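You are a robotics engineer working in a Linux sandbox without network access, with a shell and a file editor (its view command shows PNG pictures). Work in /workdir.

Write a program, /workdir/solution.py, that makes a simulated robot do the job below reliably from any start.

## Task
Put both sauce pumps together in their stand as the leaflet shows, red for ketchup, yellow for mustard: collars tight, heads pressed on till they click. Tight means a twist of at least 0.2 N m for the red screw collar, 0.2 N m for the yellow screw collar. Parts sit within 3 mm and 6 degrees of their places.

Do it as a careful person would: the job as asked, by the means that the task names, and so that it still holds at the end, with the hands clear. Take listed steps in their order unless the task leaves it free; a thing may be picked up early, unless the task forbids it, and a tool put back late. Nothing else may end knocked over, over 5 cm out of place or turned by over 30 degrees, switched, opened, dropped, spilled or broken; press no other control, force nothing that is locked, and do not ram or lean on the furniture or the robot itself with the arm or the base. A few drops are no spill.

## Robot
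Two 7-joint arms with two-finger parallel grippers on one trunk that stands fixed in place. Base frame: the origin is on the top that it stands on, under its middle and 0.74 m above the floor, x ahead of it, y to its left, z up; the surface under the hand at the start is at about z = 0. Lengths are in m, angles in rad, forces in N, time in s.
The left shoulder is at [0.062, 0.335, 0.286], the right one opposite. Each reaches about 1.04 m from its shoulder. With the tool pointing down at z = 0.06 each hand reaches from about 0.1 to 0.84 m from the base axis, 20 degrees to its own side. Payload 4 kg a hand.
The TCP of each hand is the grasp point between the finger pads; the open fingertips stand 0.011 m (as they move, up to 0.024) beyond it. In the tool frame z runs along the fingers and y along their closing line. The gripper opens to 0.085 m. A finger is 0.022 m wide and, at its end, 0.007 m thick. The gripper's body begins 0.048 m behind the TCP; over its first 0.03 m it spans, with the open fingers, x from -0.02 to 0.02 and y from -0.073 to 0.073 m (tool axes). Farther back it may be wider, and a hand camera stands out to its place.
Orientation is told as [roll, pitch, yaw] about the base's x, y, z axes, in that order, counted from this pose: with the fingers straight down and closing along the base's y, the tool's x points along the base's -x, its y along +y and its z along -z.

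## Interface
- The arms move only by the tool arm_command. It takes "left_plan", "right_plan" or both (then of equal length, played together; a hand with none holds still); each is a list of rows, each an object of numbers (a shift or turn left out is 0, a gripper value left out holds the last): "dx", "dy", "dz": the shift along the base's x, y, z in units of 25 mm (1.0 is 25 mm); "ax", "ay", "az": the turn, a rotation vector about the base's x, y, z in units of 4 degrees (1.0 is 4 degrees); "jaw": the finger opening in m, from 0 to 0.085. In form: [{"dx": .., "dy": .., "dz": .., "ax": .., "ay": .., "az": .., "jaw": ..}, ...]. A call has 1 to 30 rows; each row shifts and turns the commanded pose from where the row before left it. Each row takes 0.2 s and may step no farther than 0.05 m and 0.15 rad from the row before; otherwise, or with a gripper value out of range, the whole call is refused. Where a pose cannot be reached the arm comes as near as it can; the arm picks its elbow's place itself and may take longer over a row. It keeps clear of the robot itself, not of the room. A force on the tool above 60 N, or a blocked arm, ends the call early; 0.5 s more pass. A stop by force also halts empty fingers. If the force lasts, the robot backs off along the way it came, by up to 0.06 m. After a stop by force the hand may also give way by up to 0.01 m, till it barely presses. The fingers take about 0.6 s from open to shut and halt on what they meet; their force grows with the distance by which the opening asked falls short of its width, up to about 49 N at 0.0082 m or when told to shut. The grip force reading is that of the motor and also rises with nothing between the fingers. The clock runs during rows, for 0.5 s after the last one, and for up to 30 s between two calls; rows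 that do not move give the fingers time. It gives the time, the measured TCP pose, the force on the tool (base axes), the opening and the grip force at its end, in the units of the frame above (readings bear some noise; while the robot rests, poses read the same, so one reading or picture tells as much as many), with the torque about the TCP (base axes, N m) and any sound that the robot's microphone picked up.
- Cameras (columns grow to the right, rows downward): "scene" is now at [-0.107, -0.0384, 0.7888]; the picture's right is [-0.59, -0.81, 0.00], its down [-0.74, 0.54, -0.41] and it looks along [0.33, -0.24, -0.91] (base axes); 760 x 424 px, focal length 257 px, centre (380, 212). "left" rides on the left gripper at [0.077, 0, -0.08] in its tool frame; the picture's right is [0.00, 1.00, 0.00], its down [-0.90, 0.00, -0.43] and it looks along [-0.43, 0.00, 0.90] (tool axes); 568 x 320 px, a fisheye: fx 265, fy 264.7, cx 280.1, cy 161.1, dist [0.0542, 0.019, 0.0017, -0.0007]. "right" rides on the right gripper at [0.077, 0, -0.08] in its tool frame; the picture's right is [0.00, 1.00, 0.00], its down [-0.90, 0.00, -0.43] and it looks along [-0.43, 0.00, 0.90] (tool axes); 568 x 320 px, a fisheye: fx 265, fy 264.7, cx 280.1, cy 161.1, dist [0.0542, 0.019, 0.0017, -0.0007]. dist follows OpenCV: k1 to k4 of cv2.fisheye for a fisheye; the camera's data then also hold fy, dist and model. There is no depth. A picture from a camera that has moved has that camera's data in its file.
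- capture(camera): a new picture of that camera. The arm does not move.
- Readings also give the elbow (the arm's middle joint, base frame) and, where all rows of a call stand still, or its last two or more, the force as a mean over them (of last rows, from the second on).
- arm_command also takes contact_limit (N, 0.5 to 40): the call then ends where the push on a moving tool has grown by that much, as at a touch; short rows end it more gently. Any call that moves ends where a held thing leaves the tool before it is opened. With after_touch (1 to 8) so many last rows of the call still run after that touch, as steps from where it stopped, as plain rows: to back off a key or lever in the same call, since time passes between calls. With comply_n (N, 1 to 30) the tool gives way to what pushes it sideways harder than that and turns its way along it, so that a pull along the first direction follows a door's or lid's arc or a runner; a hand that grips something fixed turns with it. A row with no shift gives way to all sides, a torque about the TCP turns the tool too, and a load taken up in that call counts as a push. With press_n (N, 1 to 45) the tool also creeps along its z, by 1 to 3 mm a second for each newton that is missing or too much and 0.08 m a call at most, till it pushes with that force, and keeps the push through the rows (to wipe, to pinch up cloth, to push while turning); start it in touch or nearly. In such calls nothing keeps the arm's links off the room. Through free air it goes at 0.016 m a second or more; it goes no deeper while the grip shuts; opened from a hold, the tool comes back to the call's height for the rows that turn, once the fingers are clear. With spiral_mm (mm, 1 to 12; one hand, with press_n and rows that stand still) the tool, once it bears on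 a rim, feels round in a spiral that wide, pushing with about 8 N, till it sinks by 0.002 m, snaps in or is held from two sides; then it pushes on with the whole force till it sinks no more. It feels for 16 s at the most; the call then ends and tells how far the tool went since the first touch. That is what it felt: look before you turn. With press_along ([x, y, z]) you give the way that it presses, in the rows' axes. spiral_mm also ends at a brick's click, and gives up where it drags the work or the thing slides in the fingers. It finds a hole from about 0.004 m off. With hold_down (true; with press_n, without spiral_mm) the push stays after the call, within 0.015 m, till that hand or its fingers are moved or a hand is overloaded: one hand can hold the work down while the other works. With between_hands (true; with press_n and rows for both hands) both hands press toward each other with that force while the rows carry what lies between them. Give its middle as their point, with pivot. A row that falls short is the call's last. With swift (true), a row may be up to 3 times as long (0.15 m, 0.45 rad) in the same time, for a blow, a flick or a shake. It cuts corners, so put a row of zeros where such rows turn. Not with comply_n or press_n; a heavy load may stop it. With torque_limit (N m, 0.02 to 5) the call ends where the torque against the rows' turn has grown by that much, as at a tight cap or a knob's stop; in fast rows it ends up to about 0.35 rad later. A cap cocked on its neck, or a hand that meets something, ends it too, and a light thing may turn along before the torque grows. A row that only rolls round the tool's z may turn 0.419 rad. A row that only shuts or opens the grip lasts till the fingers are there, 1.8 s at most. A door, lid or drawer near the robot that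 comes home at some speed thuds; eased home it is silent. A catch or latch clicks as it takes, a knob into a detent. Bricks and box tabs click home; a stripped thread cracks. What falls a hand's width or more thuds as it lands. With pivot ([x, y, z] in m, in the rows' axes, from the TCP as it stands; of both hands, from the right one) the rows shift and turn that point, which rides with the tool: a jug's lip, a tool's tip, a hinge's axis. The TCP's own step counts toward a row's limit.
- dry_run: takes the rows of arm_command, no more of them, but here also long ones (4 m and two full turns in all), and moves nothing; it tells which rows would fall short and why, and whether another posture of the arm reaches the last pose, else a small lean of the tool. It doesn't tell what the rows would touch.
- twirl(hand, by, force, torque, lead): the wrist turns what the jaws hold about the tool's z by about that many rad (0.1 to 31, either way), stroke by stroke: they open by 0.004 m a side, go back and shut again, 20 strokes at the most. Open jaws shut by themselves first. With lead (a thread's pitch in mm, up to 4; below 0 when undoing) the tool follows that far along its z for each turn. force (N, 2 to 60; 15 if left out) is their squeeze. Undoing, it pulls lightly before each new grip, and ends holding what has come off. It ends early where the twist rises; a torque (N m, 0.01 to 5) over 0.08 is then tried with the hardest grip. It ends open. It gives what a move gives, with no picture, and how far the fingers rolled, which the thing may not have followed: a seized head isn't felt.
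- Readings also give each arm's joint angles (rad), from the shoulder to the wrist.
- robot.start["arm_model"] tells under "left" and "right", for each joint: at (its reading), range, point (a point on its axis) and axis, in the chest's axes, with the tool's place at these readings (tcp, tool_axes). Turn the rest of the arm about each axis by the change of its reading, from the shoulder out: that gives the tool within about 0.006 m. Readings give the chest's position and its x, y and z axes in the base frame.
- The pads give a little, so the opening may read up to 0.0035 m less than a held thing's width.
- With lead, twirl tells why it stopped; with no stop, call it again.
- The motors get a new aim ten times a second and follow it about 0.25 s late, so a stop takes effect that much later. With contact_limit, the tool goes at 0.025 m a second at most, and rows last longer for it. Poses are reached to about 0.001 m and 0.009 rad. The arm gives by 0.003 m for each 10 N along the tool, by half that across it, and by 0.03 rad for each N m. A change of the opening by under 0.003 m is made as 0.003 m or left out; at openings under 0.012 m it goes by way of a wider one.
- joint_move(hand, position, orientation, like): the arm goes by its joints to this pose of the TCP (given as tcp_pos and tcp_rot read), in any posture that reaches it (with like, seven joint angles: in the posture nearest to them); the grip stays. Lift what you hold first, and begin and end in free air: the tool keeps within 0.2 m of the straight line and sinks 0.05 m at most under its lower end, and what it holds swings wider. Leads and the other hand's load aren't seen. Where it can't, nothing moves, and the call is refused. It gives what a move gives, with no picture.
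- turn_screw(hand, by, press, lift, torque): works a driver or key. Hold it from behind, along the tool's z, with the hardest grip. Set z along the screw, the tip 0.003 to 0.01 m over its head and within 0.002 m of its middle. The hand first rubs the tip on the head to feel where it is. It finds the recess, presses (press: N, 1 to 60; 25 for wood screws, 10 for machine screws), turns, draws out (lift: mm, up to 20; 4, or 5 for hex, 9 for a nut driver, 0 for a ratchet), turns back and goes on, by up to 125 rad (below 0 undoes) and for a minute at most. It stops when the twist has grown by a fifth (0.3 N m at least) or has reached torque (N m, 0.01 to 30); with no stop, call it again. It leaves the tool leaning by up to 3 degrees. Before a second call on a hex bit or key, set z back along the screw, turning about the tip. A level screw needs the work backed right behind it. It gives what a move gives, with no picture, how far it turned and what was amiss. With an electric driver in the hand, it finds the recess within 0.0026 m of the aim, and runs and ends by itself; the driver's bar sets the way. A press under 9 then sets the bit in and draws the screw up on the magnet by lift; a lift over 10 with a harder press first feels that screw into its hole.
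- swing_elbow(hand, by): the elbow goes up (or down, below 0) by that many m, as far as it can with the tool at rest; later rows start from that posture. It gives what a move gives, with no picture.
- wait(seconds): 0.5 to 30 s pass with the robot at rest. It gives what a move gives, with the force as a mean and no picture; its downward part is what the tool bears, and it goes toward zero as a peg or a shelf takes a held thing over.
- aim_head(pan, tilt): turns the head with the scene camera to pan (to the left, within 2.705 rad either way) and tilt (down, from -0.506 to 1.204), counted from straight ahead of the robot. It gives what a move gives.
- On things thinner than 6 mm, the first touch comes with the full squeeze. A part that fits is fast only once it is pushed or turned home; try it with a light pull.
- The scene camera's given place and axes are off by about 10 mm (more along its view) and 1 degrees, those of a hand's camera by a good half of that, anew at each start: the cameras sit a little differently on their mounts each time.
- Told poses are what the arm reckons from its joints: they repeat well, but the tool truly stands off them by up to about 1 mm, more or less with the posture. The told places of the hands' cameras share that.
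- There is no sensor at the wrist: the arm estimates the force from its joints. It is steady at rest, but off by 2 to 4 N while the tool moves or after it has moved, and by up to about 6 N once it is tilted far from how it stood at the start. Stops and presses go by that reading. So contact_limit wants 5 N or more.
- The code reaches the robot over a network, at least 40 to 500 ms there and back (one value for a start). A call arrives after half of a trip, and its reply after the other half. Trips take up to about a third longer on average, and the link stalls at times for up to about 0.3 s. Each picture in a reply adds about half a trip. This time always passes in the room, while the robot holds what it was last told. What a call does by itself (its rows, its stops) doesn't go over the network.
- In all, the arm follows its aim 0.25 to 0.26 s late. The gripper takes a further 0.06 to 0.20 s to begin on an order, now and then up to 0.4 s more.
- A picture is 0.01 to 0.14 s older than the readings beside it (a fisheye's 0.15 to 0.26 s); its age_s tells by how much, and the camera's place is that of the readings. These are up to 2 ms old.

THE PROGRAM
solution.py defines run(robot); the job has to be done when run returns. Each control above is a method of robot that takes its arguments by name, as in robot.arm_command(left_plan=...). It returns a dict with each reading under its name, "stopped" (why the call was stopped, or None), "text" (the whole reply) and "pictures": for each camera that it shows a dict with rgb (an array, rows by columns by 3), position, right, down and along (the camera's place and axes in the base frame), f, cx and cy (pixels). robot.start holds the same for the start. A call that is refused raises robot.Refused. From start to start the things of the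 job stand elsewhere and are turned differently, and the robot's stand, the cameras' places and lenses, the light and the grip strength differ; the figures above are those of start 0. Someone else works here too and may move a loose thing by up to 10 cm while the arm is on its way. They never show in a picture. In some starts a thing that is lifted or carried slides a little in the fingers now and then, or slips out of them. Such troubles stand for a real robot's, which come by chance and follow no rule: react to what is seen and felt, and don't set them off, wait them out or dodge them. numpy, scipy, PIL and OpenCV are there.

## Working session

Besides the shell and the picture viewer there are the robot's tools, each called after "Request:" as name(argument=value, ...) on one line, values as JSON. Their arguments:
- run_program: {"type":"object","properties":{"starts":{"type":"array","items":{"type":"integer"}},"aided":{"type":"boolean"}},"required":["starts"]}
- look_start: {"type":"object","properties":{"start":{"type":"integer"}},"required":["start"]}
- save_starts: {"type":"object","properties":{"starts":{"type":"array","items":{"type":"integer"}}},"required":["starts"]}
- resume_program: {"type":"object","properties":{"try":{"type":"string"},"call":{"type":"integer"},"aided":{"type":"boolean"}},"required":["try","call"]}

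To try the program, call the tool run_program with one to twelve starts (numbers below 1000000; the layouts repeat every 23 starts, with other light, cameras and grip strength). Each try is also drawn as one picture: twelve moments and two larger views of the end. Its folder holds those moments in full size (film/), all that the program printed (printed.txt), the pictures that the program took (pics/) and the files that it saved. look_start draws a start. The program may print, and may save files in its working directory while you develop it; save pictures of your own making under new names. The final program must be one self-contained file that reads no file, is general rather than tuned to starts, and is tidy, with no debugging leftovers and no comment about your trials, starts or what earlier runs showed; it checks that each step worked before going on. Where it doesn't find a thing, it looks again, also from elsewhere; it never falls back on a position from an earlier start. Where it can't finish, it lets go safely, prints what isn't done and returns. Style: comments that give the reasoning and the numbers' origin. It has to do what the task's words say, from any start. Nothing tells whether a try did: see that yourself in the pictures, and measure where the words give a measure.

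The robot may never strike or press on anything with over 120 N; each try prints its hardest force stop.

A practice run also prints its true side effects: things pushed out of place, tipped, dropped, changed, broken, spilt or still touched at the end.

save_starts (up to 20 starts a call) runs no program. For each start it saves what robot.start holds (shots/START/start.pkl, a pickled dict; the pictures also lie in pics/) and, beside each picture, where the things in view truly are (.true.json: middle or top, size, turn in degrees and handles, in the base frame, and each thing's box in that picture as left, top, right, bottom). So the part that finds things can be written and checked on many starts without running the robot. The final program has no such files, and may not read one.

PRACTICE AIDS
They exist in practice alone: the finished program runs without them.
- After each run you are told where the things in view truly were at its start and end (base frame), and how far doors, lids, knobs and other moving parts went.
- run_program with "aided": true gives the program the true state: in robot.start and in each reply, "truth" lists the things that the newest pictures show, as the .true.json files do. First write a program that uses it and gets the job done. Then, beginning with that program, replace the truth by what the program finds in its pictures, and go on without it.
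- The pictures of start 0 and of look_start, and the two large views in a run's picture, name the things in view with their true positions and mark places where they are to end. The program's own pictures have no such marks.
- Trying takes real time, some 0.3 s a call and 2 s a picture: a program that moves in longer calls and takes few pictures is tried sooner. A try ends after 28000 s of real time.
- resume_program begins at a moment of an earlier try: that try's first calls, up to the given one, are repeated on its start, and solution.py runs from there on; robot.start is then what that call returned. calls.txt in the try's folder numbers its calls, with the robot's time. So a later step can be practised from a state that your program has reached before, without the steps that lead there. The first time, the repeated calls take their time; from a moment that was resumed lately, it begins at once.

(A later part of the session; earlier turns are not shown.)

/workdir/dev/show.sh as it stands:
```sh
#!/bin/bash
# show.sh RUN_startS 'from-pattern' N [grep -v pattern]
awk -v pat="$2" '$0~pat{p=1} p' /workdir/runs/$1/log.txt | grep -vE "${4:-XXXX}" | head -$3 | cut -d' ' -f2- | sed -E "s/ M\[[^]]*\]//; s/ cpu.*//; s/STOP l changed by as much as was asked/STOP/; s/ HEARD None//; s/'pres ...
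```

Request:
run_program(starts=[102,105,112,117,119,121,123,126,129,134,135,136], aided=true)

```text
start 102: the program ran to its end; ended at 1514 s after 893 calls; force stops 0; side effects: none; picture: runs/019_start102/film.png
truly, at the start (base frame, m): sauce jar middle [0.779, -0.167, 0.05], turned 146.0 degrees; red jar lid middle [0.915, -0.384, 0.013], turned -144.0 degrees; pump barrel middle [0.8, -0.344, 0.057], turned -71.0 degrees; valve ball middle [0.635, -0.175, 0.027], turned 132.0 degrees; pump spring middle [0.521, -0.262, 0.02], turned -85.0 degrees; red plunger middle [0.573, -0.092, 0.039], turned 38.0 degrees; sauce jar middle [0.138, -0.071, 0.05], turned 77.0 degrees; yellow jar lid middle [0.191, 0.271, 0.013], turned 91.0 degrees; pump barrel middle [0.494, -0.075, 0.063], turned -91.0 degrees; valve ball middle [0.321, 0.077, 0.027], turned 133.0 degrees; pump spring middle [0.345, -0.111, 0.02], turned -68.0 degrees; yellow plunger middle [0.381, 0.267, 0.033], turned -74.0 degrees; red screw collar middle [0.665, -0.046, 0.012], turned -23.0 degrees; red pump head middle [0.565, 0.077, 0.015], turned -73.0 degrees; yellow screw collar middle [0.374, -0.029, 0.016], turned -122.0 degrees; yellow pump head middle [0.425, 0.153, 0.015], turned -133.0 degrees
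truly, at the end (base frame, m): sauce jar middle [0.531, -0.108, 0.056], turned 135.0 degrees; red jar lid middle [0.531, -0.108, 0.112], turned -46.0 degrees; pump barrel middle [0.458, -0.034, 0.071], turned 27.0 degrees; pump spring middle [0.459, -0.035, 0.089], turned -50.0 degrees; red plunger middle [0.531, -0.108, 0.142], turned 32.0 degrees; sauce jar middle [0.458, -0.034, 0.056], turned 136.0 degrees; yellow jar lid middle [0.458, -0.034, 0.112], turned 135.0 degrees; pump barrel middle [0.531, -0.108, 0.071], turned -101.0 degrees; valve ball middle [0.458, -0.034, 0.073], turned -79.0 degrees; pump spring middle [0.531, -0.108, 0.089], turned -77.0 degrees; yellow plunger middle [0.458, -0.034, 0.142], turned -81.0 degrees; red screw collar middle [0.531, -0.108, 0.125], turned -10.0 degrees; red pump head middle [0.553, -0.086, 0.178], turned 135.0 degrees; yellow screw collar middle [0.458, -0.034, 0.125], turned -133.0 degrees; yellow pump head middle [0.48, -0.012, 0.179], turned 135.0 degrees
yellow jar: the jar is not where it was
red pump: done
yellow pump: done

start 105: the program ran to its end; ended at 1583 s after 869 calls; force stops 0; side effects: none; picture: runs/019_start105/film.png
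truly, at the start (base frame, m): sauce jar middle [0.028, -0.11, 0.05], turned 107.0 degrees; red jar lid middle [-0.042, -0.213, 0.013], turned 100.0 degrees; pump barrel middle [0.287, -0.085, 0.023], turned 121.0 degrees; valve ball middle [0.26, -0.116, 0.027], turned 2.0 degrees; pump spring middle [0.349, -0.288, 0.02], turned -49.0 degrees; red plunger middle [0.254, 0.011, 0.033], turned -56.0 degrees; sauce jar middle [0.882, -0.054, 0.05], turned -165.0 degrees; yellow jar lid middle [0.908, -0.181, 0.013], turned 105.0 degrees; pump barrel middle [0.538, -0.02, 0.057], turned -99.0 degrees; pump spring middle [0.556, -0.25, 0.02], turned -90.0 degrees; yellow plunger middle [0.468, -0.289, 0.033], turned 143.0 degrees; red screw collar middle [0.211, -0.151, 0.019], turned -107.0 degrees; red pump head middle [0.193, -0.291, 0.015], turned 77.0 degrees; yellow screw collar middle [0.694, -0.027, 0.012], turned 180.0 degrees; yellow pump head middle [0.725, -0.298, 0.015], turned -138.0 degrees; leaflet middle [0.373, 0.156, 0.133], turned 0.0 degrees
truly, at the end (base frame, m): sauce jar middle [0.398, -0.15, 0.056], turned 1.0 degrees; red jar lid middle [0.398, -0.15, 0.112], turned 1.0 degrees; red plunger middle [0.398, -0.15, 0.142], turned -109.0 degrees; sauce jar middle [0.501, -0.151, 0.056], turned -180.0 degrees; yellow jar lid middle [0.501, -0.151, 0.112], turned 179.0 degrees; yellow plunger middle [0.501, -0.151, 0.142], turned 153.0 degrees; red screw collar middle [0.398, -0.15, 0.125], turned -90.0 degrees; red pump head middle [0.398, -0.181, 0.178], turned -1.0 degrees; yellow screw collar middle [0.501, -0.151, 0.125], turned 157.0 degrees; yellow pump head middle [0.5, -0.182, 0.177], turned -1.0 degrees
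red pump: done
yellow pump: done

start 112: the program ran to its end; ended at 1574 s after 937 calls; force stops 0; side effects: none; picture: runs/019_start112/film.png
truly, at the start (base frame, m): sauce jar middle [1.016, 0.037, 0.05], turned 108.0 degrees; red jar lid middle [1.031, 0.203, 0.013], turned -168.0 degrees; pump barrel middle [0.637, 0.017, 0.057], turned -149.0 degrees; pump spring middle [0.714, 0.229, 0.02], turned 74.0 degrees; red plunger middle [0.728, 0.286, 0.033], turned -115.0 degrees; sauce jar middle [0.119, 0.057, 0.05], turned -174.0 degrees; yellow jar lid middle [0.202, 0.33, 0.013], turned 144.0 degrees; pump barrel middle [0.367, -0.019, 0.057], turned -54.0 degrees; valve ball middle [0.328, 0.154, 0.027], turned 147.0 degrees; pump spring middle [0.078, 0.212, 0.02], turned -52.0 degrees; yellow plunger middle [0.393, 0.214, 0.033], turned 0.0 degrees; red screw collar middle [0.684, 0.119, 0.015], turned -167.0 degrees; red pump head middle [0.558, 0.031, 0.015], turned -154.0 degrees; yellow screw collar middle [0.403, 0.312, 0.012], turned -103.0 degrees; yellow pump head middle [0.529, 0.265, 0.015], turned 123.0 degrees; leaflet middle [0.683, -0.156, 0.133], turned -177.0 degrees
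truly, at the end (base frame, m): sauce jar middle [0.498, 0.151, 0.056], turned -179.0 degrees; red jar lid middle [0.602, 0.149, 0.112], turned -180.0 degrees; red plunger middle [0.602, 0.149, 0.142], turned -118.0 degrees; sauce jar middle [0.602, 0.149, 0.056], turned -179.0 degrees; yellow jar lid middle [0.498, 0.151, 0.112], turned -179.0 degrees; red screw collar middle [0.602, 0.149, 0.125], turned -176.0 degrees; red pump head middle [0.602, 0.18, 0.179], turned 180.0 degrees; yellow screw collar middle [0.498, 0.151, 0.125], turned -131.0 degrees; yellow pump head middle [0.497, 0.182, 0.179], turned 180.0 degrees
red pump: done
yellow pump: done

start 117: the program ran to its end; ended at 1172 s after 760 calls; force stops 0; side effects: none; picture: runs/019_start117/film.png
truly, at the start (base frame, m): sauce jar middle [0.756, -0.398, 0.05], turned -91.0 degrees; red jar lid middle [0.675, -0.035, 0.013], turned 133.0 degrees; pump barrel middle [0.677, -0.29, 0.067], turned -163.0 degrees; valve ball middle [0.624, -0.176, 0.027], turned 135.0 degrees; pump spring middle [0.79, -0.069, 0.02], turned 166.0 degrees; red plunger middle [0.912, -0.273, 0.033], turned -106.0 degrees; sauce jar middle [0.112, 0.165, 0.05], turned 46.0 degrees; yellow jar lid middle [0.32, 0.289, 0.013], turned -60.0 degrees; pump barrel middle [0.172, 0.274, 0.057], turned 176.0 degrees; valve ball middle [0.373, 0.04, 0.027], turned 138.0 degrees; pump spring middle [0.162, 0.04, 0.02], turned -8.0 degrees; yellow plunger middle [0.508, 0.119, 0.033], turned -95.0 degrees; red screw collar middle [0.75, -0.143, 0.012], turned -11.0 degrees; red pump head middle [0.381, -0.184, 0.015], turned 53.0 degrees; yellow screw collar middle [0.576, 0.032, 0.012], turned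 -176.0 degrees; yellow pump head middle [0.461, 0.188, 0.015], turned 30.0 degrees
truly, at the end (base frame, m): sauce jar middle [0.532, -0.108, 0.056], turned -45.0 degrees; red jar lid middle [0.532, -0.108, 0.112], turned 134.0 degrees; pump barrel middle [0.532, -0.107, 0.07], turned -141.0 degrees; valve ball middle [0.458, -0.033, 0.073], turned 49.0 degrees; pump spring middle [0.532, -0.107, 0.089], turned 160.0 degrees; red plunger middle [0.532, -0.107, 0.142], turned -74.0 degrees; sauce jar middle [0.458, -0.034, 0.056], turned -45.0 degrees; yellow jar lid middle [0.458, -0.034, 0.112], turned -46.0 degrees; valve ball middle [0.532, -0.107, 0.073], turned 135.0 degrees; pump spring middle [0.458, -0.033, 0.089], turned -55.0 degrees; yellow plunger middle [0.459, -0.034, 0.142], turned -110.0 degrees; red screw collar middle [0.532, -0.108, 0.125], turned 14.0 degrees; red pump head middle [0.554, -0.086, 0.178], turned 134.0 degrees; yellow screw collar middle [0.458, -0.034, 0.125], turned 174.0 degrees; yellow pump head middle [0.481, -0.012, 0.178], turned 135.0 degrees
red pump: done
yellow pump: done

start 119: the program ran to its end; ended at 1481 s after 908 calls; force stops 0; side effects: none; picture: runs/019_start119/film.png
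truly, at the start (base frame, m): sauce jar middle [0.888, -0.403, 0.05], turned -25.0 degrees; red jar lid middle [0.831, -0.227, 0.013], turned 54.0 degrees; pump barrel middle [0.734, -0.024, 0.057], turned -115.0 degrees; valve ball middle [0.568, -0.214, 0.027], turned 145.0 degrees; pump spring middle [0.662, -0.251, 0.03], turned 86.0 degrees; red plunger middle [0.599, 0.064, 0.033], turned 83.0 degrees; sauce jar middle [0.071, 0.127, 0.05], turned -67.0 degrees; yellow jar lid middle [0.3, 0.327, 0.013], turned 152.0 degrees; pump barrel middle [0.169, 0.002, 0.057], turned -94.0 degrees; valve ball middle [0.329, 0.074, 0.027], turned 137.0 degrees; pump spring middle [0.335, -0.103, 0.02], turned 54.0 degrees; yellow plunger middle [0.385, 0.17, 0.033], turned 16.0 degrees; red screw collar middle [0.718, -0.41, 0.012], turned 122.0 degrees; red pump head middle [0.704, -0.106, 0.015], turned 16.0 degrees; yellow screw collar middle [0.383, 0.253, 0.012], turned 36.0 degrees; yellow pump head middle [0.473, 0.152, 0.015], turned -76.0 degrees
truly, at the end (base frame, m): sauce jar middle [0.458, -0.032, 0.056], turned -45.0 degrees; red jar lid middle [0.532, -0.108, 0.112], turned 135.0 degrees; pump barrel middle [0.531, -0.108, 0.071], turned -48.0 degrees; pump spring middle [0.459, -0.032, 0.089], turned 124.0 degrees; red plunger middle [0.531, -0.108, 0.142], turned 85.0 degrees; sauce jar middle [0.531, -0.108, 0.056], turned -44.0 degrees; yellow jar lid middle [0.459, -0.032, 0.112], turned 135.0 degrees; pump barrel middle [0.458, -0.033, 0.071], turned -135.0 degrees; valve ball middle [0.458, -0.033, 0.073], turned 35.0 degrees; yellow plunger middle [0.459, -0.032, 0.142], turned 10.0 degrees; red screw collar middle [0.532, -0.108, 0.125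], turned 162.0 degrees; red pump head middle [0.553, -0.086, 0.179], turned 135.0 degrees; yellow screw collar middle [0.459, -0.032, 0.125], turned 20.0 degrees; yellow pump head middle [0.481, -0.011, 0.177], turned 135.0 degrees
red lid: the red lid slipped out of the fingers
red pump: done
yellow pump: done

start 121: the program ran to its end; ended at 1641 s after 800 calls; force stops 0; side effects: none; picture: runs/019_start121/film.png
truly, at the start (base frame, m): sauce jar middle [0.751, -0.443, 0.05], turned 23.0 degrees; red jar lid middle [0.854, -0.2, 0.013], turned -117.0 degrees; pump barrel middle [0.556, 0.084, 0.057], turned 80.0 degrees; valve ball middle [0.609, -0.243, 0.027], turned 138.0 degrees; pump spring middle [0.69, -0.155, 0.02], turned 10.0 degrees; red plunger middle [0.795, -0.285, 0.033], turned -48.0 degrees; sauce jar middle [0.111, 0.138, 0.05], turned 127.0 degrees; yellow jar lid middle [0.423, 0.11, 0.013], turned -137.0 degrees; pump barrel middle [0.311, 0.056, 0.067], turned 108.0 degrees; valve ball middle [0.357, 0.012, 0.027], turned 137.0 degrees; pump spring middle [0.224, 0.119, 0.02], turned -158.0 degrees; yellow plunger middle [0.177, 0.006, 0.033], turned 98.0 degrees; red screw collar middle [0.658, -0.044, 0.012], turned 144.0 degrees; red pump head middle [0.395, -0.167, 0.015], turned -5.0 degrees; yellow screw collar middle [0.369, 0.236, 0.012], turned 45.0 degrees; yellow pump head middle [0.489, 0.2, 0.015], turned 58.0 degrees
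truly, at the end (base frame, m): sauce jar middle [0.458, -0.034, 0.056], turned -44.0 degrees; red jar lid middle [0.535, -0.111, 0.115], turned -45.0 degrees; pump barrel middle [0.538, -0.115, 0.075], turned 112.0 degrees; valve ball middle [0.609, -0.243, 0.027], turned 138.0 degrees; red plunger middle [0.795, -0.285, 0.033], turned -48.0 degrees; sauce jar middle [0.531, -0.108, 0.056], turned -45.0 degrees; yellow jar lid middle [0.458, -0.034, 0.112], turned 136.0 degrees; pump barrel middle [0.458, -0.034, 0.071], turned 76.0 degrees; valve ball middle [0.458, -0.034, 0.073], turned 117.0 degrees; pump spring middle [0.224, 0.119, 0.02], turned -158.0 degrees; yellow plunger middle [0.457, -0.034, 0.142], turned 51.0 degrees; red screw collar middle [0.658, -0.044, 0.012], turned 144.0 degrees; red pump head middle [0.395, -0.167, 0.015], turned -5.0 degrees; yellow screw collar middle [0.458, -0.034, 0.125], turned 12.0 degrees; yellow pump head middle [0.478, -0.012, 0.179], turned 135.0 degrees
red barrel: the barrel does not sit in its place
red barrel: the barrel does not go into its place
red barrel: the barrel does not go into its place
red barrel: the barrel is not where it was
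red barrel: the barrel lies otherwise than it seemed from afar
red barrel: the barrel lies otherwise than it seemed from afar
red pump: not done: barrel, ball, spring, plunger, collar, head
yellow pump: done

start 123: the program ran to its end; ended at 2444 s after 1198 calls; force stops 0; side effects: none; picture: runs/019_start123/film.png
truly, at the start (base frame, m): sauce jar middle [0.996, 0.105, 0.05], turned 56.0 degrees; red jar lid middle [0.846, 0.201, 0.013], turned -90.0 degrees; pump barrel middle [0.431, 0.305, 0.057], turned -157.0 degrees; pump spring middle [0.914, 0.272, 0.02], turned 113.0 degrees; red plunger middle [0.956, 0.332, 0.033], turned -27.0 degrees; sauce jar middle [0.055, 0.188, 0.05], turned 164.0 degrees; yellow jar lid middle [0.269, 0.232, 0.013], turned 84.0 degrees; pump barrel middle [0.588, 0.022, 0.057], turned 66.0 degrees; valve ball middle [0.35, 0.147, 0.027], turned -173.0 degrees; pump spring middle [0.329, 0.006, 0.02], turned -148.0 degrees; yellow plunger middle [0.17, 0.31, 0.033], turned -162.0 degrees; red screw collar middle [0.733, 0.206, 0.012], turned 153.0 degrees; red pump head middle [0.679, 0.321, 0.015], turned -39.0 degrees; yellow screw collar middle [0.497, 0.034, 0.012], turned 170.0 degrees; yellow pump head middle [0.563, 0.24, 0.015], turned 71.0 degrees; leaflet middle [0.6, -0.137, 0.133], turned -178.0 degrees
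truly, at the end (base frame, m): sauce jar middle [0.601, 0.149, 0.056], turned 0.0 degrees; red jar lid middle [0.601, 0.149, 0.112], turned 180.0 degrees; red plunger middle [0.6, 0.149, 0.142], turned -109.0 degrees; sauce jar middle [0.498, 0.151, 0.056], turned 0.0 degrees; yellow jar lid middle [0.498, 0.151, 0.112], turned -1.0 degrees; yellow plunger middle [0.498, 0.151, 0.142], turned -174.0 degrees; red screw collar middle [0.601, 0.149, 0.125], turned 141.0 degrees; red pump head middle [0.6, 0.18, 0.178], turned 179.0 degrees; yellow screw collar middle [0.498, 0.151, 0.125], turned 170.0 degrees; yellow pump head middle [0.498, 0.182, 0.177], turned 180.0 degrees
red jar: the fingers did not close on the jar as they should
red jar: the fingers did not close on the jar as they should
red jar: the fingers did not close on the jar as they should
red jar: the fingers did not close on the jar as they should
red jar: the fingers did not close on the jar as they should
yellow spring: the spring slipped out of the fingers
red pump: done
yellow pump: done

start 126: the program ran to its end; ended at 1594 s after 865 calls; force stops 0; side effects: none; picture: runs/019_start126/film.png
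truly, at the start (base frame, m): sauce jar middle [0.758, -0.38, 0.05], turned -87.0 degrees; red jar lid middle [0.922, -0.232, 0.013], turned -152.0 degrees; pump barrel middle [0.612, -0.147, 0.057], turned 110.0 degrees; valve ball middle [0.566, -0.212, 0.027], turned 140.0 degrees; pump spring middle [0.639, -0.196, 0.02], turned 160.0 degrees; red plunger middle [0.7, -0.104, 0.033], turned 10.0 degrees; sauce jar middle [0.111, 0.155, 0.05], turned 148.0 degrees; yellow jar lid middle [0.316, 0.312, 0.013], turned -44.0 degrees; pump barrel middle [0.439, -0.2, 0.057], turned -34.0 degrees; valve ball middle [0.312, 0.015, 0.027], turned 118.0 degrees; pump spring middle [0.374, 0.122, 0.02], turned 19.0 degrees; yellow plunger middle [0.533, 0.107, 0.033], turned 152.0 degrees; red screw collar middle [0.808, -0.118, 0.012], turned 80.0 degrees; red pump head middle [0.642, -0.055, 0.015], turned 169.0 degrees; yellow screw collar middle [0.572, 0.062, 0.012], turned -104.0 degrees; yellow pump head middle [0.478, 0.176, 0.015], turned -142.0 degrees
truly, at the end (base frame, m): sauce jar middle [0.531, -0.108, 0.056], turned -45.0 degrees; red jar lid middle [0.531, -0.109, 0.112], turned -45.0 degrees; pump barrel middle [0.531, -0.109, 0.071], turned 111.0 degrees; pump spring middle [0.53, -0.109, 0.089], turned 175.0 degrees; red plunger middle [0.53, -0.109, 0.142], turned 26.0 degrees; sauce jar middle [0.458, -0.034, 0.056], turned 136.0 degrees; yellow jar lid middle [0.458, -0.034, 0.112], turned -44.0 degrees; pump barrel middle [0.458, -0.034, 0.07], turned -13.0 degrees; valve ball middle [0.458, -0.034, 0.073], turned 116.0 degrees; pump spring middle [0.458, -0.034, 0.089], turned -5.0 degrees; yellow plunger middle [0.458, -0.034, 0.142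], turned 147.0 degrees; red screw collar middle [0.531, -0.109, 0.125], turned 85.0 degrees; red pump head middle [0.552, -0.087, 0.179], turned 135.0 degrees; yellow screw collar middle [0.458, -0.034, 0.125], turned -125.0 degrees; yellow pump head middle [0.48, -0.012, 0.179], turned 135.0 degrees
red jar: the jar slipped out of the fingers
red pump: done
yellow pump: done

start 129: the program ran to its end; ended at 1294 s after 825 calls; force stops 0; side effects: none; picture: runs/019_start129/film.png
truly, at the start (base frame, m): sauce jar middle [0.667, -0.245, 0.05], turned 145.0 degrees; red jar lid middle [0.777, -0.153, 0.013], turned -63.0 degrees; pump barrel middle [0.336, -0.147, 0.057], turned 40.0 degrees; valve ball middle [0.539, -0.095, 0.027], turned 144.0 degrees; pump spring middle [0.498, -0.224, 0.02], turned -156.0 degrees; red plunger middle [0.438, -0.325, 0.033], turned 73.0 degrees; sauce jar middle [0.359, 0.237, 0.05], turned 156.0 degrees; yellow jar lid middle [0.219, 0.359, 0.013], turned 147.0 degrees; pump barrel middle [0.429, 0.011, 0.063], turned 115.0 degrees; valve ball middle [0.258, 0.14, 0.027], turned 148.0 degrees; pump spring middle [0.491, 0.094, 0.02], turned -95.0 degrees; yellow plunger middle [0.407, 0.329, 0.033], turned -79.0 degrees; red screw collar middle [0.872, -0.266, 0.012], turned 164.0 degrees; red pump head middle [0.666, -0.061, 0.015], turned -9.0 degrees; yellow screw collar middle [0.274, -0.03, 0.012], turned -94.0 degrees; yellow pump head middle [0.428, 0.157, 0.015], turned -19.0 degrees
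truly, at the end (base frame, m): sauce jar middle [0.387, 0.036, 0.056], turned -45.0 degrees; red jar lid middle [0.461, -0.037, 0.112], turned -45.0 degrees; pump barrel middle [0.387, 0.035, 0.07], turned 60.0 degrees; red plunger middle [0.461, -0.037, 0.142], turned 107.0 degrees; sauce jar middle [0.461, -0.037, 0.056], turned 136.0 degrees; yellow jar lid middle [0.387, 0.036, 0.112], turned 134.0 degrees; pump barrel middle [0.461, -0.037, 0.071], turned 103.0 degrees; yellow plunger middle [0.387, 0.035, 0.142], turned -114.0 degrees; red screw collar middle [0.461, -0.037, 0.125], turned 179.0 degrees; red pump head middle [0.482, -0.015, 0.179], turned 135.0 degrees; yellow screw collar middle [0.387, 0.036, 0.125], turned -125.0 degrees; yellow pump head middle [0.409, 0.057, 0.179], turned 135.0 degrees
red lid: the red lid is not where it was
red pump: done
yellow pump: done

start 134: the program ran to its end; ended at 1825 s after 1024 calls; force stops 0; side effects: none; picture: runs/019_start134/film.png
truly, at the start (base frame, m): sauce jar middle [0.719, -0.49, 0.05], turned -124.0 degrees; red jar lid middle [0.872, -0.367, 0.013], turned -67.0 degrees; pump barrel middle [0.406, 0.021, 0.057], turned 158.0 degrees; valve ball middle [0.604, -0.179, 0.027], turned 141.0 degrees; pump spring middle [0.856, -0.268, 0.02], turned -34.0 degrees; red plunger middle [0.603, -0.372, 0.033], turned 68.0 degrees; sauce jar middle [0.426, 0.185, 0.05], turned -160.0 degrees; yellow jar lid middle [0.286, 0.267, 0.013], turned 44.0 degrees; pump barrel middle [0.552, 0.056, 0.057], turned -73.0 degrees; valve ball middle [0.35, 0.06, 0.027], turned 135.0 degrees; pump spring middle [0.449, 0.275, 0.02], turned 14.0 degrees; yellow plunger middle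 [0.475, 0.092, 0.033], turned 102.0 degrees; red screw collar middle [0.648, -0.04, 0.012], turned -96.0 degrees; red pump head middle [0.747, -0.136, 0.015], turned -3.0 degrees; yellow screw collar middle [0.229, 0.041, 0.018], turned -70.0 degrees; yellow pump head middle [0.127, 0.15, 0.015], turned 128.0 degrees
truly, at the end (base frame, m): sauce jar middle [0.458, -0.035, 0.056], turned -45.0 degrees; red jar lid middle [0.532, -0.108, 0.112], turned -45.0 degrees; pump barrel middle [0.532, -0.108, 0.071], turned 130.0 degrees; pump spring middle [0.532, -0.108, 0.089], turned 60.0 degrees; red plunger middle [0.532, -0.109, 0.142], turned 109.0 degrees; sauce jar middle [0.532, -0.108, 0.056], turned 135.0 degrees; yellow jar lid middle [0.458, -0.036, 0.112], turned -46.0 degrees; pump barrel middle [0.458, -0.036, 0.07], turned -88.0 degrees; valve ball middle [0.458, -0.036, 0.073], turned 39.0 degrees; pump spring middle [0.458, -0.036, 0.089], turned -23.0 degrees; yellow plunger middle [0.458, -0.036, 0.142], turned 92.0 degrees; red screw collar middle [0.532, -0.108, 0.125], turned -112.0 degrees; red pump head middle [0.554, -0.087, 0.179], turned 135.0 degrees; yellow screw collar middle [0.458, -0.036, 0.125], turned -126.0 degrees; yellow pump head middle [0.48, -0.015, 0.179], turned 135.0 degrees
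red spring: the spring is not where it was
red spring: the spring is not where it was
red spring: the spring is not where it was
red pump: done
yellow pump: done

start 135: the program ran to its end; ended at 1964 s after 1148 calls; force stops 1, the hardest at 60 N; side effects: none; picture: runs/019_start135/film.png
truly, at the start (base frame, m): sauce jar middle [1.016, 0.037, 0.05], turned 108.0 degrees; red jar lid middle [1.031, 0.203, 0.013], turned -168.0 degrees; pump barrel middle [0.637, 0.018, 0.057], turned -149.0 degrees; pump spring middle [0.714, 0.23, 0.02], turned 74.0 degrees; red plunger middle [0.728, 0.287, 0.033], turned -115.0 degrees; sauce jar middle [0.119, 0.057, 0.05], turned -174.0 degrees; yellow jar lid middle [0.202, 0.33, 0.013], turned 144.0 degrees; pump barrel middle [0.367, -0.019, 0.057], turned -54.0 degrees; valve ball middle [0.328, 0.154, 0.027], turned 147.0 degrees; pump spring middle [0.078, 0.212, 0.02], turned -52.0 degrees; yellow plunger middle [0.393, 0.214, 0.033], turned 0.0 degrees; red screw collar middle [0.684, 0.119, 0.015], turned -167.0 degrees; red pump head middle [0.558, 0.031, 0.015], turned -154.0 degrees; yellow screw collar middle [0.403, 0.312, 0.012], turned -103.0 degrees; yellow pump head middle [0.529, 0.265, 0.015], turned 123.0 degrees; leaflet middle [0.683, -0.156, 0.133], turned -177.0 degrees
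truly, at the end (base frame, m): sauce jar middle [0.497, 0.15, 0.056], turned -179.0 degrees; red jar lid middle [0.601, 0.151, 0.112], turned 179.0 degrees; sauce jar middle [0.601, 0.151, 0.056], turned 0.0 degrees; yellow jar lid middle [0.498, 0.15, 0.112], turned -179.0 degrees; yellow plunger middle [0.497, 0.15, 0.142], turned 10.0 degrees; red screw collar middle [0.601, 0.151, 0.125], turned -161.0 degrees; red pump head middle [0.601, 0.181, 0.179], turned -180.0 degrees; yellow screw collar middle [0.498, 0.15, 0.125], turned -125.0 degrees; yellow pump head middle [0.496, 0.181, 0.177], turned -179.0 degrees
yellow jar: the jar does not go into its place
yellow jar: the jar does not go into its place
red lid: the red lid slipped out of the fingers
yellow spring: the spring slipped out of the fingers
red pump: done
yellow pump: done

start 136: the program ran to its end; ended at 2566 s after 1184 calls; force stops 0; side effects: none; picture: runs/019_start136/film.png
truly, at the start (base frame, m): sauce jar middle [0.826, -0.383, 0.05], turned -6.0 degrees; red jar lid middle [0.871, -0.225, 0.013], turned -127.0 degrees; pump barrel middle [0.83, -0.137, 0.057], turned -137.0 degrees; valve ball middle [0.601, -0.237, 0.027], turned 136.0 degrees; pump spring middle [0.468, -0.211, 0.02], turned 139.0 degrees; red plunger middle [0.492, -0.256, 0.033], turned 151.0 degrees; sauce jar middle [0.453, 0.141, 0.05], turned 56.0 degrees; yellow jar lid middle [0.299, 0.268, 0.013], turned 140.0 degrees; pump barrel middle [0.672, -0.129, 0.057], turned 62.0 degrees; valve ball middle [0.354, 0.056, 0.027], turned 137.0 degrees; pump spring middle [0.418, -0.183, 0.02], turned 103.0 degrees; yellow plunger middle [0.578, 0.127, 0.033], turned -37.0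 degrees; red screw collar middle [0.739, -0.099, 0.012], turned -5.0 degrees; red pump head middle [0.574, -0.493, 0.015], turned 26.0 degrees; yellow screw collar middle [0.366, -0.141, 0.012], turned 82.0 degrees; yellow pump head middle [0.532, 0.055, 0.015], turned 101.0 degrees
truly, at the end (base frame, m): sauce jar middle [0.458, -0.035, 0.056], turned 135.0 degrees; red jar lid middle [0.534, -0.111, 0.115], turned -45.0 degrees; pump barrel middle [0.56, -0.283, 0.053], turned -57.0 degrees; pump spring middle [0.468, -0.211, 0.02], turned 139.0 degrees; red plunger middle [0.492, -0.256, 0.033], turned 151.0 degrees; sauce jar middle [0.532, -0.107, 0.056], turned -45.0 degrees; yellow jar lid middle [0.458, -0.035, 0.112], turned 135.0 degrees; pump barrel middle [0.538, -0.115, 0.075], turned 75.0 degrees; pump spring middle [0.418, -0.183, 0.02], turned 103.0 degrees; yellow plunger middle [0.578, 0.127, 0.033], turned -37.0 degrees; red screw collar middle [0.739, -0.099, 0.012], turned -5.0 degrees; red pump head middle [0.574, -0.493, 0.015], turned 26.0 degrees; yellow screw collar middle [0.366, -0.141, 0.012], turned 82.0 degrees; yellow pump head middle [0.532, 0.055, 0.015], turned 101.0 degrees
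red barrel: the barrel does not sit in its place
red barrel: no hand can move the barrel
red barrel: the barrel does not go into its place
red barrel: the barrel does not go into its place
red barrel: the barrel is not where it was
red barrel: no barrel was found for the red pump
yellow barrel: no barrel was found for the yellow pump
yellow barrel: no barrel was found for the yellow pump
yellow barrel: no barrel was found for the yellow pump
yellow barrel: no barrel was found for the yellow pump
yellow barrel: no barrel was found for the yellow pump
yellow barrel: no barrel was found for the yellow pump
red pump: not done: barrel, ball, spring, plunger, collar, head
yellow pump: not done: barrel, ball, spring, plunger, collar, head
```

```bash
cd /workdir
dev/show.sh 019_start121 '===== red lid' 32; echo; dev/show.sh 019_start136 '===== red lid' 30
```

```text
#179 v39 ===== red lid
#179 v39  take red lid right [855 -200 13] lean 30 cost 3 grip 7 open 56
#182 v40   review red lid True 0.89/145 moved [-1.6 0.5 -0.1] err[-0.8 0.8 -0.5] tilt 0.0/0 yaw -116.9/-117.0
#185 v41   review red lid True 0.68/209 moved [0.3 0.5 0.0] err[-0.5 1.3 -0.5] tilt 0.0/0 yaw -117.1/-117.0
#189 v42   review red lid True 0.68/215 moved [0.0 0.1 -0.0] err[-0.5 1.4 -0.5] tilt 0.0/0 yaw -117.1/-117.0
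#195 v43   load 0.80/203 moved [-0.5 1.0 0.0] [-0.1 -0.4 0.3] err[0.2 0.9 0.5] tilt 0.4/0 yaw -117.3/-117.0
#195 v43  taken, gap [35.6]
#195 v43  leave red lid at jar [532 -107 100] lean 30 drop 0
#200 v44   load 0.65/204 moved [-0.7 0.4 0.1] [0.0 -0.3 0.0] err[-2.4 0.7 0.9] tilt 0.3/1 yaw -44.9/-45.0
#200 v44   host jar 0.89/78 moved [-0.5 -0.7 0.2] -0.1 err[-1.2 0.2 0.1] tilt 0.0/0 yaw 135.0/-45.0
#203 v45   load 0.66/204 moved [0.0 -0.1 0.1] [0.2 -0.2 0.0] err[-2.0 1.3 0.3] tilt 0.2/1 yaw -45.1/-45.0
#203 v45   host jar 0.66/62 moved [-0.3 -0.6 0.1] -0.0 err[-1.0 0.3 -0.1] tilt 0.1/0 yaw 135.0/-45.0
#205 v45     ac {'contact_limit': 7} STOP  changed by as much as was asked [-1.0 -0.1 1.9]
#206 v45    push 16 F[-1.0 -0.1 1.9] moved [-0.5 1.3 -4.0] F [-3.2 0.1 8.7]
#207 v45    push 20 F[-3.2 0.1 8.7] moved [-0.1 -0.1 -0.4] F [-7.9 -2.6 18.7]
#207 v45   lower True from [0.2 0.3 10.0][0.1 -0.1 -0.1] to [0.1 1.4 1.9] F [-7.9 -2.6 18.7]
#216 v47   inspect red lid [-1.8 -0.6 1.9][5.0 0.7 179.8] err[-0.6 0.5 -0.7] tilt 3.2/8 yaw -45.0/-45.0
#217 v47 ===== yellow lid
#217 v47  take yellow lid right [423 111 13] lean 0 cost 0 grip 1 open 56
#220 v48   review yellow lid True 0.94/179 moved [0.2 -0.7 -0.2] err[0.1 0.4 -0.5] tilt 0.0/0 yaw 42.9/-137.0
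#223 v49   review yellow lid True 0.75/174 moved [-1.0 -1.2 0.0] err[-0.8 -0.8 -0.5] tilt 0.0/0 yaw 42.9/-137.0
#227 v50   review yellow lid True 0.79/148 moved [-0.1 -0.3 -0.0] err[-0.9 -1.0 -0.5] tilt 0.0/0 yaw 42.8/-137.0
#233 v51   load 0.80/138 moved [0.8 0.5 -0.2] [-0.1 -0.6 -0.0] err[-0.8 -0.9 0.1] tilt 0.6/0 yaw 42.8/-137.0
#233 v51  taken, gap [35.6]
#233 v51  leave yellow lid at jar [458 -34 100] lean 0 drop 0
#237 v52   load 0.83/136 moved [-0.3 0.0 -0.1] [-0.1 -0.6 -0.0] err[-0.6 0.4 0.2] tilt 0.5/0 yaw -44.6/135.0
#237 v52   host jar 0.84/66 moved [0.2 -0.3 0.4] -0.3 err[-0.5 0.1 0.3] tilt 0.1/0 yaw 135.0/-45.0
#240 v53   load 0.86/137 moved [0.0 0.1 -0.1] [-0.0 0.0 0.1] err[-0.4 0.3 0.5] tilt 0.2/1 yaw -45.1/135.0
#240 v53   host jar 0.64/54 moved [0.2 -0.1 0.4] -0.1 err[-0.4 0.3 0.3] tilt 0.1/0 yaw 135.2/-45.0
#244 v53    push 20 F[-0.1 0.0 2.7] moved [0.1 0.1 -0.9] F [-4.7 -2.4 20.4]
#244 v53   lower True from [0.3 -0.2 10.7][0.1 0.0 0.2] to [0.1 0.1 -1.0] F [-4.7 -2.4 20.4]
#253 v55   inspect yellow lid [0.1 -0.5 -0.0][1.6 -0.0 -179.8] err[-0.3 0.7 0.3] tilt 1.1/0 yaw -44.5/136.0

#171 v39 ===== red lid
#171 v39  take red lid right [872 -224 13] lean 30 cost 3 grip 7 open 56
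#174 v40   review red lid True 0.63/133 moved [-2.3 -0.5 -0.1] err[-1.7 0.3 -0.5] tilt 0.0/0 yaw -126.6/-127.0
#177 v41   review red lid True 0.76/231 moved [1.1 1.3 0.0] err[-0.5 1.7 -0.5] tilt 0.0/0 yaw -127.4/-127.0
#181 v42   review red lid True 0.76/219 moved [0.4 1.0 -0.0] err[-0.2 2.6 -0.5] tilt 0.0/0 yaw -127.4/-127.0
#189 v43   load 0.83/201 moved [-0.1 0.7 -0.0] [0.1 -0.4 0.2] err[0.3 1.5 0.1] tilt 0.4/0 yaw -127.7/-127.0
#189 v43  taken, gap [34.5]
#189 v43  leave red lid at jar [530 -108 100] lean 30 drop 0
#194 v44   load 0.76/200 moved [-0.2 0.8 -0.1] [0.2 -0.1 0.1] err[-2.3 0.6 -0.4] tilt 0.1/0 yaw -45.5/-45.0
#194 v44   host jar 0.94/80 moved [-0.1 -1.2 -0.2] 0.1 err[-1.8 -0.2 -0.3] tilt 0.1/0 yaw -45.1/-45.0
#197 v45   load 0.77/202 moved [-0.1 0.1 0.0] [0.2 -0.2 0.1] err[-3.3 0.5 -0.2] tilt 0.3/0 yaw -45.2/-45.0
#197 v45   host jar 0.86/61 moved [-0.2 -0.8 -0.4] 0.1 err[-1.9 0.1 -0.4] tilt 0.1/0 yaw -45.2/-45.0
#201 v45    push 16 F[-2.0 -1.7 6.0] moved [0.2 1.1 -3.3] F [-4.7 -1.9 16.2]
#202 v45    push 20 F[-4.7 -1.9 16.2] moved [0.3 0.3 -0.3] F [-4.7 -1.5 20.0]
#203 v45   lower True from [-0.2 -0.5 10.8][-0.2 -0.1 -0.1] to [1.0 1.8 1.7] F [-4.0 -1.4 19.9]
#212 v47   inspect red lid [2.0 0.9 1.1][0.6 -2.9 -0.1] err[-1.3 0.6 -1.4] tilt 2.9/8 yaw -45.3/-45.0
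#213 v47 ===== yellow lid
#213 v47  take yellow lid right [297 269 13] lean 0 cost 0 grip 1 open 56
#217 v48   review yellow lid True 0.86/170 moved [0.4 -0.6 -0.1] err[-1.3 0.2 -0.5] tilt 0.0/0 yaw -40.2/140.0
#220 v49   review yellow lid True 0.79/160 moved [0.9 -0.2 0.0] err[-0.3 0.1 -0.5] tilt 0.0/0 yaw -40.0/140.0
#224 v50   review yellow lid True 0.74/137 moved [-0.1 0.0 -0.0] err[-0.4 0.1 -0.5] tilt 0.0/0 yaw -40.0/140.0
#231 v51   load 0.78/135 moved [0.0 0.2 -0.3] [-0.0 -0.4 0.1] err[0.3 -0.5 -0.2] tilt 0.5/0 yaw -40.2/140.0
#231 v51  taken, gap [35.7]
#231 v51  leave yellow lid at jar [458 -35 100] lean 0 drop 0
#235 v52   load 0.86/132 moved [0.1 0.3 -0.2] [0.0 -0.4 0.1] err[-0.1 -0.2 -0.1] tilt 0.3/1 yaw -44.3/136.0
#235 v52   host jar 0.81/70 moved [0.3 0.9 0.5] -0.2 err[-0.8 0.5 0.4] tilt 0.0/0 yaw 135.4/135.0
#238 v53   load 0.85/129 moved [-0.2 -0.1 -0.2] [0.1 -0.3 -0.0] err[0.4 -0.3 0.8] tilt 0.4/1 yaw -44.7/135.0
#238 v53   host jar 0.59/58 moved [-0.2 0.2 0.6] -0.2 err[-1.3 -0.1 0.5] tilt 0.0/0 yaw 135.4/135.0
#242 v53    push 20 F[0.7 -2.0 2.8] moved [-0.2 0.4 -2.8] F [-1.9 -3.2 18.7]
#242 v53   lower True from [0.1 -0.0 10.6][0.1 -0.2 -0.1] to [0.6 0.6 -1.0] F [-1.9 -3.2 18.7]
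```

```bash
cd /workdir && dev/show.sh 019_start123 '===== red jar' 60 'review|gather' | head -24; echo; dev/show.sh 019_start135 '===== yellow jar' 60 'review|host' | head -44; grep -h "tip_in" runs/019_*/log.txt | cut -d' ' -f6-13 | sort | awk '{print $2,$4,$5,$6}' | tr '\n' ';'
```

```text
#88 v23 ===== red jar
#88 v23  take jar left [997 105 50] lean 60 cost 10 grip 14 open 78
#101 v26 TROUBLE the fingers did not close on the jar as they should
#102 v26 ===== red jar
#114 v30  take jar left [998 104 50] lean 60 cost 10 grip 14 open 78
#128 v33 TROUBLE the fingers did not close on the jar as they should
#129 v33 ===== red jar
#141 v37  take jar left [1003 101 50] lean 60 cost 13 grip 14 open 78
#155 v40 TROUBLE the fingers did not close on the jar as they should
#156 v40 ===== red jar
#168 v44  take jar left [1007 98 50] lean 60 cost 11 grip 14 open 78
#183 v47 TROUBLE the fingers did not close on the jar as they should
#184 v47 ===== red jar
#197 v51  take jar left [1013 95 50] lean 60 cost 11 grip 14 open 78
#213 v54 TROUBLE the fingers did not close on the jar as they should
#214 v54 ===== red jar
#227 v58  take jar left [1017 93 50] lean 60 cost 15 grip 19 open 78
#244 v62   load 0.87/184 moved [-0.4 0.0 0.3] [-0.1 -0.0 -0.2] err[-1.2 -0.7 -0.9] tilt 0.3/0 yaw 57.4/57.0
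#244 v62  taken, gap [58.1]
#244 v62  leave jar at jar [580 340 0] lean 60 drop 0
#251 v63   load 0.83/182 moved [-0.4 -0.3 0.2] [0.0 -0.2 0.5] err[0.1 1.0 -1.1] tilt 0.7/0 yaw -0.3/0.0
#251 v63   host jar 0.06/60 moved [0.0 0.0 0.0] 0.0 err[-1.0 1.0 -26.0] tilt 0.0/0 yaw 0.0/0.0
#254 v64   load 0.86/185 moved [-0.2 0.3 0.1] [0.0 0.1 0.2] err[0.4 0.0 -1.4] tilt 0.3/0 yaw 0.1/0.0
#254 v64   host jar 0.27/58 moved [0.0 0.0 0.0] 0.0 err[0.0 0.0 -10.0] tilt 0.0/0 yaw 0.0/0.0

#138 v31 ===== yellow jar
#138 v31  take jar right [1018 37 50] lean 60 cost 10 grip 16 open 78
#160 v35   load 0.91/22 moved [-4.2 0.2 -2.8] [-0.4 -6.2 -0.2] err[-1.1 -0.7 4.4] tilt 6.2/0 yaw -72.8/108.0
#160 v35  taken, gap [58.0]
#160 v35  leave jar at jar [640 320 0] lean 54 drop 0
#161 v35 TROUBLE joint_move was refused: it found no way there; nothing moved
#161 v35     refused right from [0.518 1.332 0.991 0.316 2.128 -0.583 0.068] to [0.828 1.302 0.477 0.289 1.527 0.339 0.960] other [-2.424 -0.293 -1.03
#163 v35 TROUBLE joint_move was refused: it found no way there; nothing moved
#163 v35     refused right from [0.675 1.318 0.719 0.305 1.861 -0.112 0.497] to [0.828 1.302 0.477 0.289 1.527 0.339 0.960] other [-2.424 -0.291 -1.03
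#166 v35 TROUBLE joint_move was refused: it found no way there; nothing moved
#166 v35     refused right from [0.826 1.300 0.452 0.293 1.560 0.340 0.949] to [1.139 1.273 -0.038 0.262 0.925 1.262 1.852] other [-2.424 -0.291 -1.03
#171 v36   load 0.79/22 moved [0.9 0.0 -0.1] [0.0 0.4 0.2] err[0.6 -0.3 5.0] tilt 0.6/9 yaw -90.2/90.0
#174 v37   load 0.84/22 moved [0.1 0.0 -0.0] [-0.1 0.1 -0.2] err[0.4 0.0 5.7] tilt 0.9/7 yaw -90.1/90.0
#177 v37     ac {'contact_limit': 7} STOP  changed by as much as was asked [1.4 -2.4 -0.3]
#177 v37   lower False from [0.5 0.3 10.9][0.0 -1.1 -0.2] to [0.2 2.4 8.7] F [1.4 -2.4 -0.3]
#180 v38   load 0.85/22 moved [-0.0 0.2 0.0] [-0.2 -0.0 0.6] err[0.5 0.7 4.6] tilt 2.5/5 yaw -90.5/89.0
#184 v38   lower False from [0.6 -0.4 7.9][0.6 -2.5 -0.1] to [0.6 0.2 6.7] F [-0.6 -2.0 8.7]
#187 v39   load 0.81/22 moved [0.1 -0.0 -0.1] [-0.1 0.2 -0.2] err[0.2 0.6 5.1] tilt 1.9/5 yaw -90.3/89.0
#191 v39     ac {'contact_limit': 7} STOP  changed by as much as was asked [1.0 -0.7 0.9]
#191 v39   lower False from [-0.4 0.2 7.8][0.3 -2.5 -0.1] to [-0.4 -0.3 7.0] F [1.0 -0.7 0.9]
#194 v40   load 0.86/22 moved [-0.4 0.2 0.1] [-0.2 -0.3 0.1] err[-0.2 0.5 4.8] tilt 2.6/5 yaw -90.2/89.0
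#198 v40     ac {'contact_limit': 7} STOP  changed by as much as was asked [1.7 -2.9 1.9]
#198 v40   lower False from [-0.2 0.5 7.9][0.5 -2.7 -0.2] to [-0.6 0.1 7.4] F [1.7 -2.9 1.9]
#198 v40 TROUBLE the jar does not go into its place
#199 v40  leave jar at jar [640 320 0] lean 54 drop 0
#203 v41   load 0.88/22 moved [-0.1 0.0 0.1] [-0.1 -0.2 -0.2] err[0.4 1.0 5.3] tilt 0.3/7 yaw -89.9/89.0
#206 v42   load 0.90/22 moved [0.4 0.0 0.0] [-0.1 0.0 -0.2] err[0.3 -0.1 4.9] tilt 0.7/6 yaw -89.8/89.0
#210 v42     ac {'contact_limit': 7} STOP  changed by as much as was asked [0.6 -3.1 0.9]
#210 v42   lower False from [0.5 0.7 10.1][0.1 -1.0 0.2] to [-0.6 1.0 9.2] F [0.6 -3.1 0.9]
#213 v43   load 0.90/22 moved [-0.3 0.1 0.1] [-0.1 -0.2 0.0] err[-0.1 0.9 4.6] tilt 1.0/6 yaw -89.9/89.0
#217 v43     ac {'contact_limit': 7} STOP  changed by as much as was asked [1.7 -1.2 -0.1]
#217 v43   lower False from [-0.1 0.4 9.7][0.5 -1.1 0.1] to [0.5 1.7 8.5] F [1.7 -1.2 -0.1]
#220 v44   load 0.85/22 moved [-0.3 0.0 0.0] [0.1 -0.1 0.3] err[0.4 0.7 4.6] tilt 2.0/5 yaw -90.3/89.0
#224 v44     ac {'contact_limit': 7} STOP  changed by as much as was asked [1.3 -0.4 -0.4]
#224 v44   lower False from [0.2 0.6 8.1][0.6 -2.2 0.1] to [-0.2 0.5 7.5] F [1.3 -0.4 -0.4]
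#227 v45   load 0.86/22 moved [0.2 0.0 0.0] [0.0 -0.0 0.2] err[0.1 0.1 4.4] tilt 2.4/5 yaw -90.4/89.0
#231 v45     ac {'contact_limit': 7} STOP  changed by as much as was asked [1.5 -0.7 1.7]
#231 v45   lower False from [-0.5 1.0 7.4][0.8 -2.6 0.5] to [-0.9 0.8 7.1] F [1.5 -0.7 1.7]
#231 v45 TROUBLE the jar does not go into its place
#231 v45  set_down jar
#235 v45 ===== yellow jar
#249 v49 gather 1 wanted; lost | jar [667 347 50] 0
#249 v49  take jar left [667 347 50] lean 15 cost 1 grip 2 open 78
#266 v53   load 0.73/167 moved [0.3 -0.2 0.2] [0.2 0.5 -0.1] err[-0.7 -0.1 -0.1] tilt 0.5/0 yaw 134.7/135.0
False [-11.6 0.7 52.3];False [0.5 6.4 28.2];False [1.1 7.5 28.5];False [1.1 7.8 28.1];True [-0.0 -0.3 0.2];True [-0.1 -0.6 0.2];True [-0.1 0.2 -0.3];True [-0.1 0.3 0.2];True [-0.1 0.3 0.2];True [-0.1 0.4 -0.1];True [-0.1 0.5 -0.0];True [-0.1 0.6 -0.3];True [-0.3 -0.3 -0.1];True [-0.4 -0.5 0.2];True [-0.7 -0.0 0.3];True [-0.7 0.9 -0.2];True [0.0 -0.8 -0.3];True [0.2 -0.3 0.3];True [0.3 -0.1 -0.1];True [0.3 -0.3 -0.1];True [0.3 -0.3 -0.2];True [0.3 -1.1 3.4];True [0.3 0.2 -0.1];True [0.4 -0.1 -0.2];True [0.5 -0.4 -0.1];True [0.6 0.5 0.1];True [0.7 -0.0 -0.3];True [0.8 -0.2 0.6];
```

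```bash
cd /workdir && grep -l "tip_in False" runs/019_*/log.txt; for f in $(grep -l "tip_in False" runs/019_*/log.txt); do grep -B7 -A1 "tip_in False" $f | cut -d' ' -f2- | grep -v "review\|refused" | sed 's/ HEARD None//; s/STOP.*asked/STOP/; s/arm_command/ac/' | cut -c1-130 | head -24; echo; done; dev/show.sh 019_start123 '===== red jar' 7; sed -n 96,101p runs/019_start123/calls.txt | cut -c1-250
```

```text
runs/019_start135/log.txt
#266 v53  taken, gap [58.0]
#266 v53  leave jar at stand [498 150 6] lean 15 drop 0
#270 v54   load 0.72/177 moved [-0.0 0.3 0.1] [-0.2 -0.1 0.1] err[-0.3 -0.9 -0.9] tilt 0.4/0 yaw -180.0/-180.0
#270 v54   host stand 0.62/179 moved [-0.2 -0.0 -0.0] -0.0 
#273 v55   load 0.74/175 moved [-0.2 0.0 -0.1] [-0.0 0.0 0.0] err[-0.2 -0.8 -0.7] tilt 0.1/1 yaw 179.9/-180.0
#273 v55   host stand 0.63/194 moved [-0.1 0.1 -0.0] -0.1 
#281 v55     ac {'contact_limit': 16} STOP eadings are from after the stop) [-1.2 1.4 2.0]
#281 v55   tip_in False to [-11.6 0.7 52.3] [-0.3 -6.5 0.2] F [-1.2 1.4 2.0] M [-0.30 -0.35 -0.30]
#284 v56   load 0.67/167 moved [0.5 0.2 0.2] [-0.1 0.2 0.0] err[-0.4 0.3 -0.4] tilt 0.8/2 yaw 179.9/-180.0
#284 v56   host stand 0.60/174 moved [-0.2 -0.1 0.0] -0.2 
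#294 v56     ac {'contact_limit': 16} STOP [-0.4 0.6 3.3]
#294 v56   tip_in False to [1.1 7.5 28.5] [-0.7 0.0 -0.0] F [-0.4 0.6 3.3] M [-0.27 -0.10 -0.23]
#297 v57   load 0.41/148 moved [0.5 0.0 0.1] [0.4 0.7 -0.6] err[0.0 9.3 -6.0] tilt 0.2/24 yaw -179.6/180.0
#297 v57   host stand 0.56/184 moved [-0.1 -0.2 -0.1] -359.9 
#307 v57     ac {'contact_limit': 16} STOP [-1.9 1.2 3.7]
#307 v57   tip_in False to [1.1 7.8 28.1] [-1.4 -0.1 0.2] F [-1.9 1.2 3.7] M [-0.43 -0.37 -0.11]
#310 v58   load 0.41/150 moved [-0.3 0.1 0.0] [0.1 0.0 -0.1] err[1.1 8.5 -6.0] tilt 0.8/25 yaw -180.0/179.0
#310 v58   host stand 0.56/240 moved [0.1 0.0 -0.1] -0.2 
#320 v58     ac {'contact_limit': 16} STOP [-1.5 1.7 3.5]
#320 v58   tip_in False to [0.5 6.4 28.2] [-1.2 -0.0 -0.1] F [-1.5 1.7 3.5] M [-0.39 -0.04 -0.18]
#320 v58 TROUBLE the jar does not go into its place

#88 v23 ===== red jar
#88 v23  take jar left [997 105 50] lean 60 cost 10 grip 14 open 78
#91 v24   review jar True 0.89/51 moved [-3.6 0.8 -0.0] err[-2.7 1.0 -0.0] tilt 0.0/0 yaw -123.9/56.0
#94 v25   review jar True 0.74/152 moved [2.2 -1.6 -0.0] err[-0.5 -0.6 -0.1] tilt 0.0/0 yaw -123.9/56.0
#98 v26   review jar True 0.00/0 moved [0.0 0.0 0.0] err[-0.5 -0.6 -0.1] tilt 0.0/0 yaw -123.9/56.0
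#101 v26 TROUBLE the fingers did not close on the jar as they should
#102 v26 ===== red jar
96 231.5 s arm_command
97 233.0 s wait
98 233.4 s capture
99 234.7 s arm_command
100 236.7 s arm_command
101 238.3 s arm_command
```

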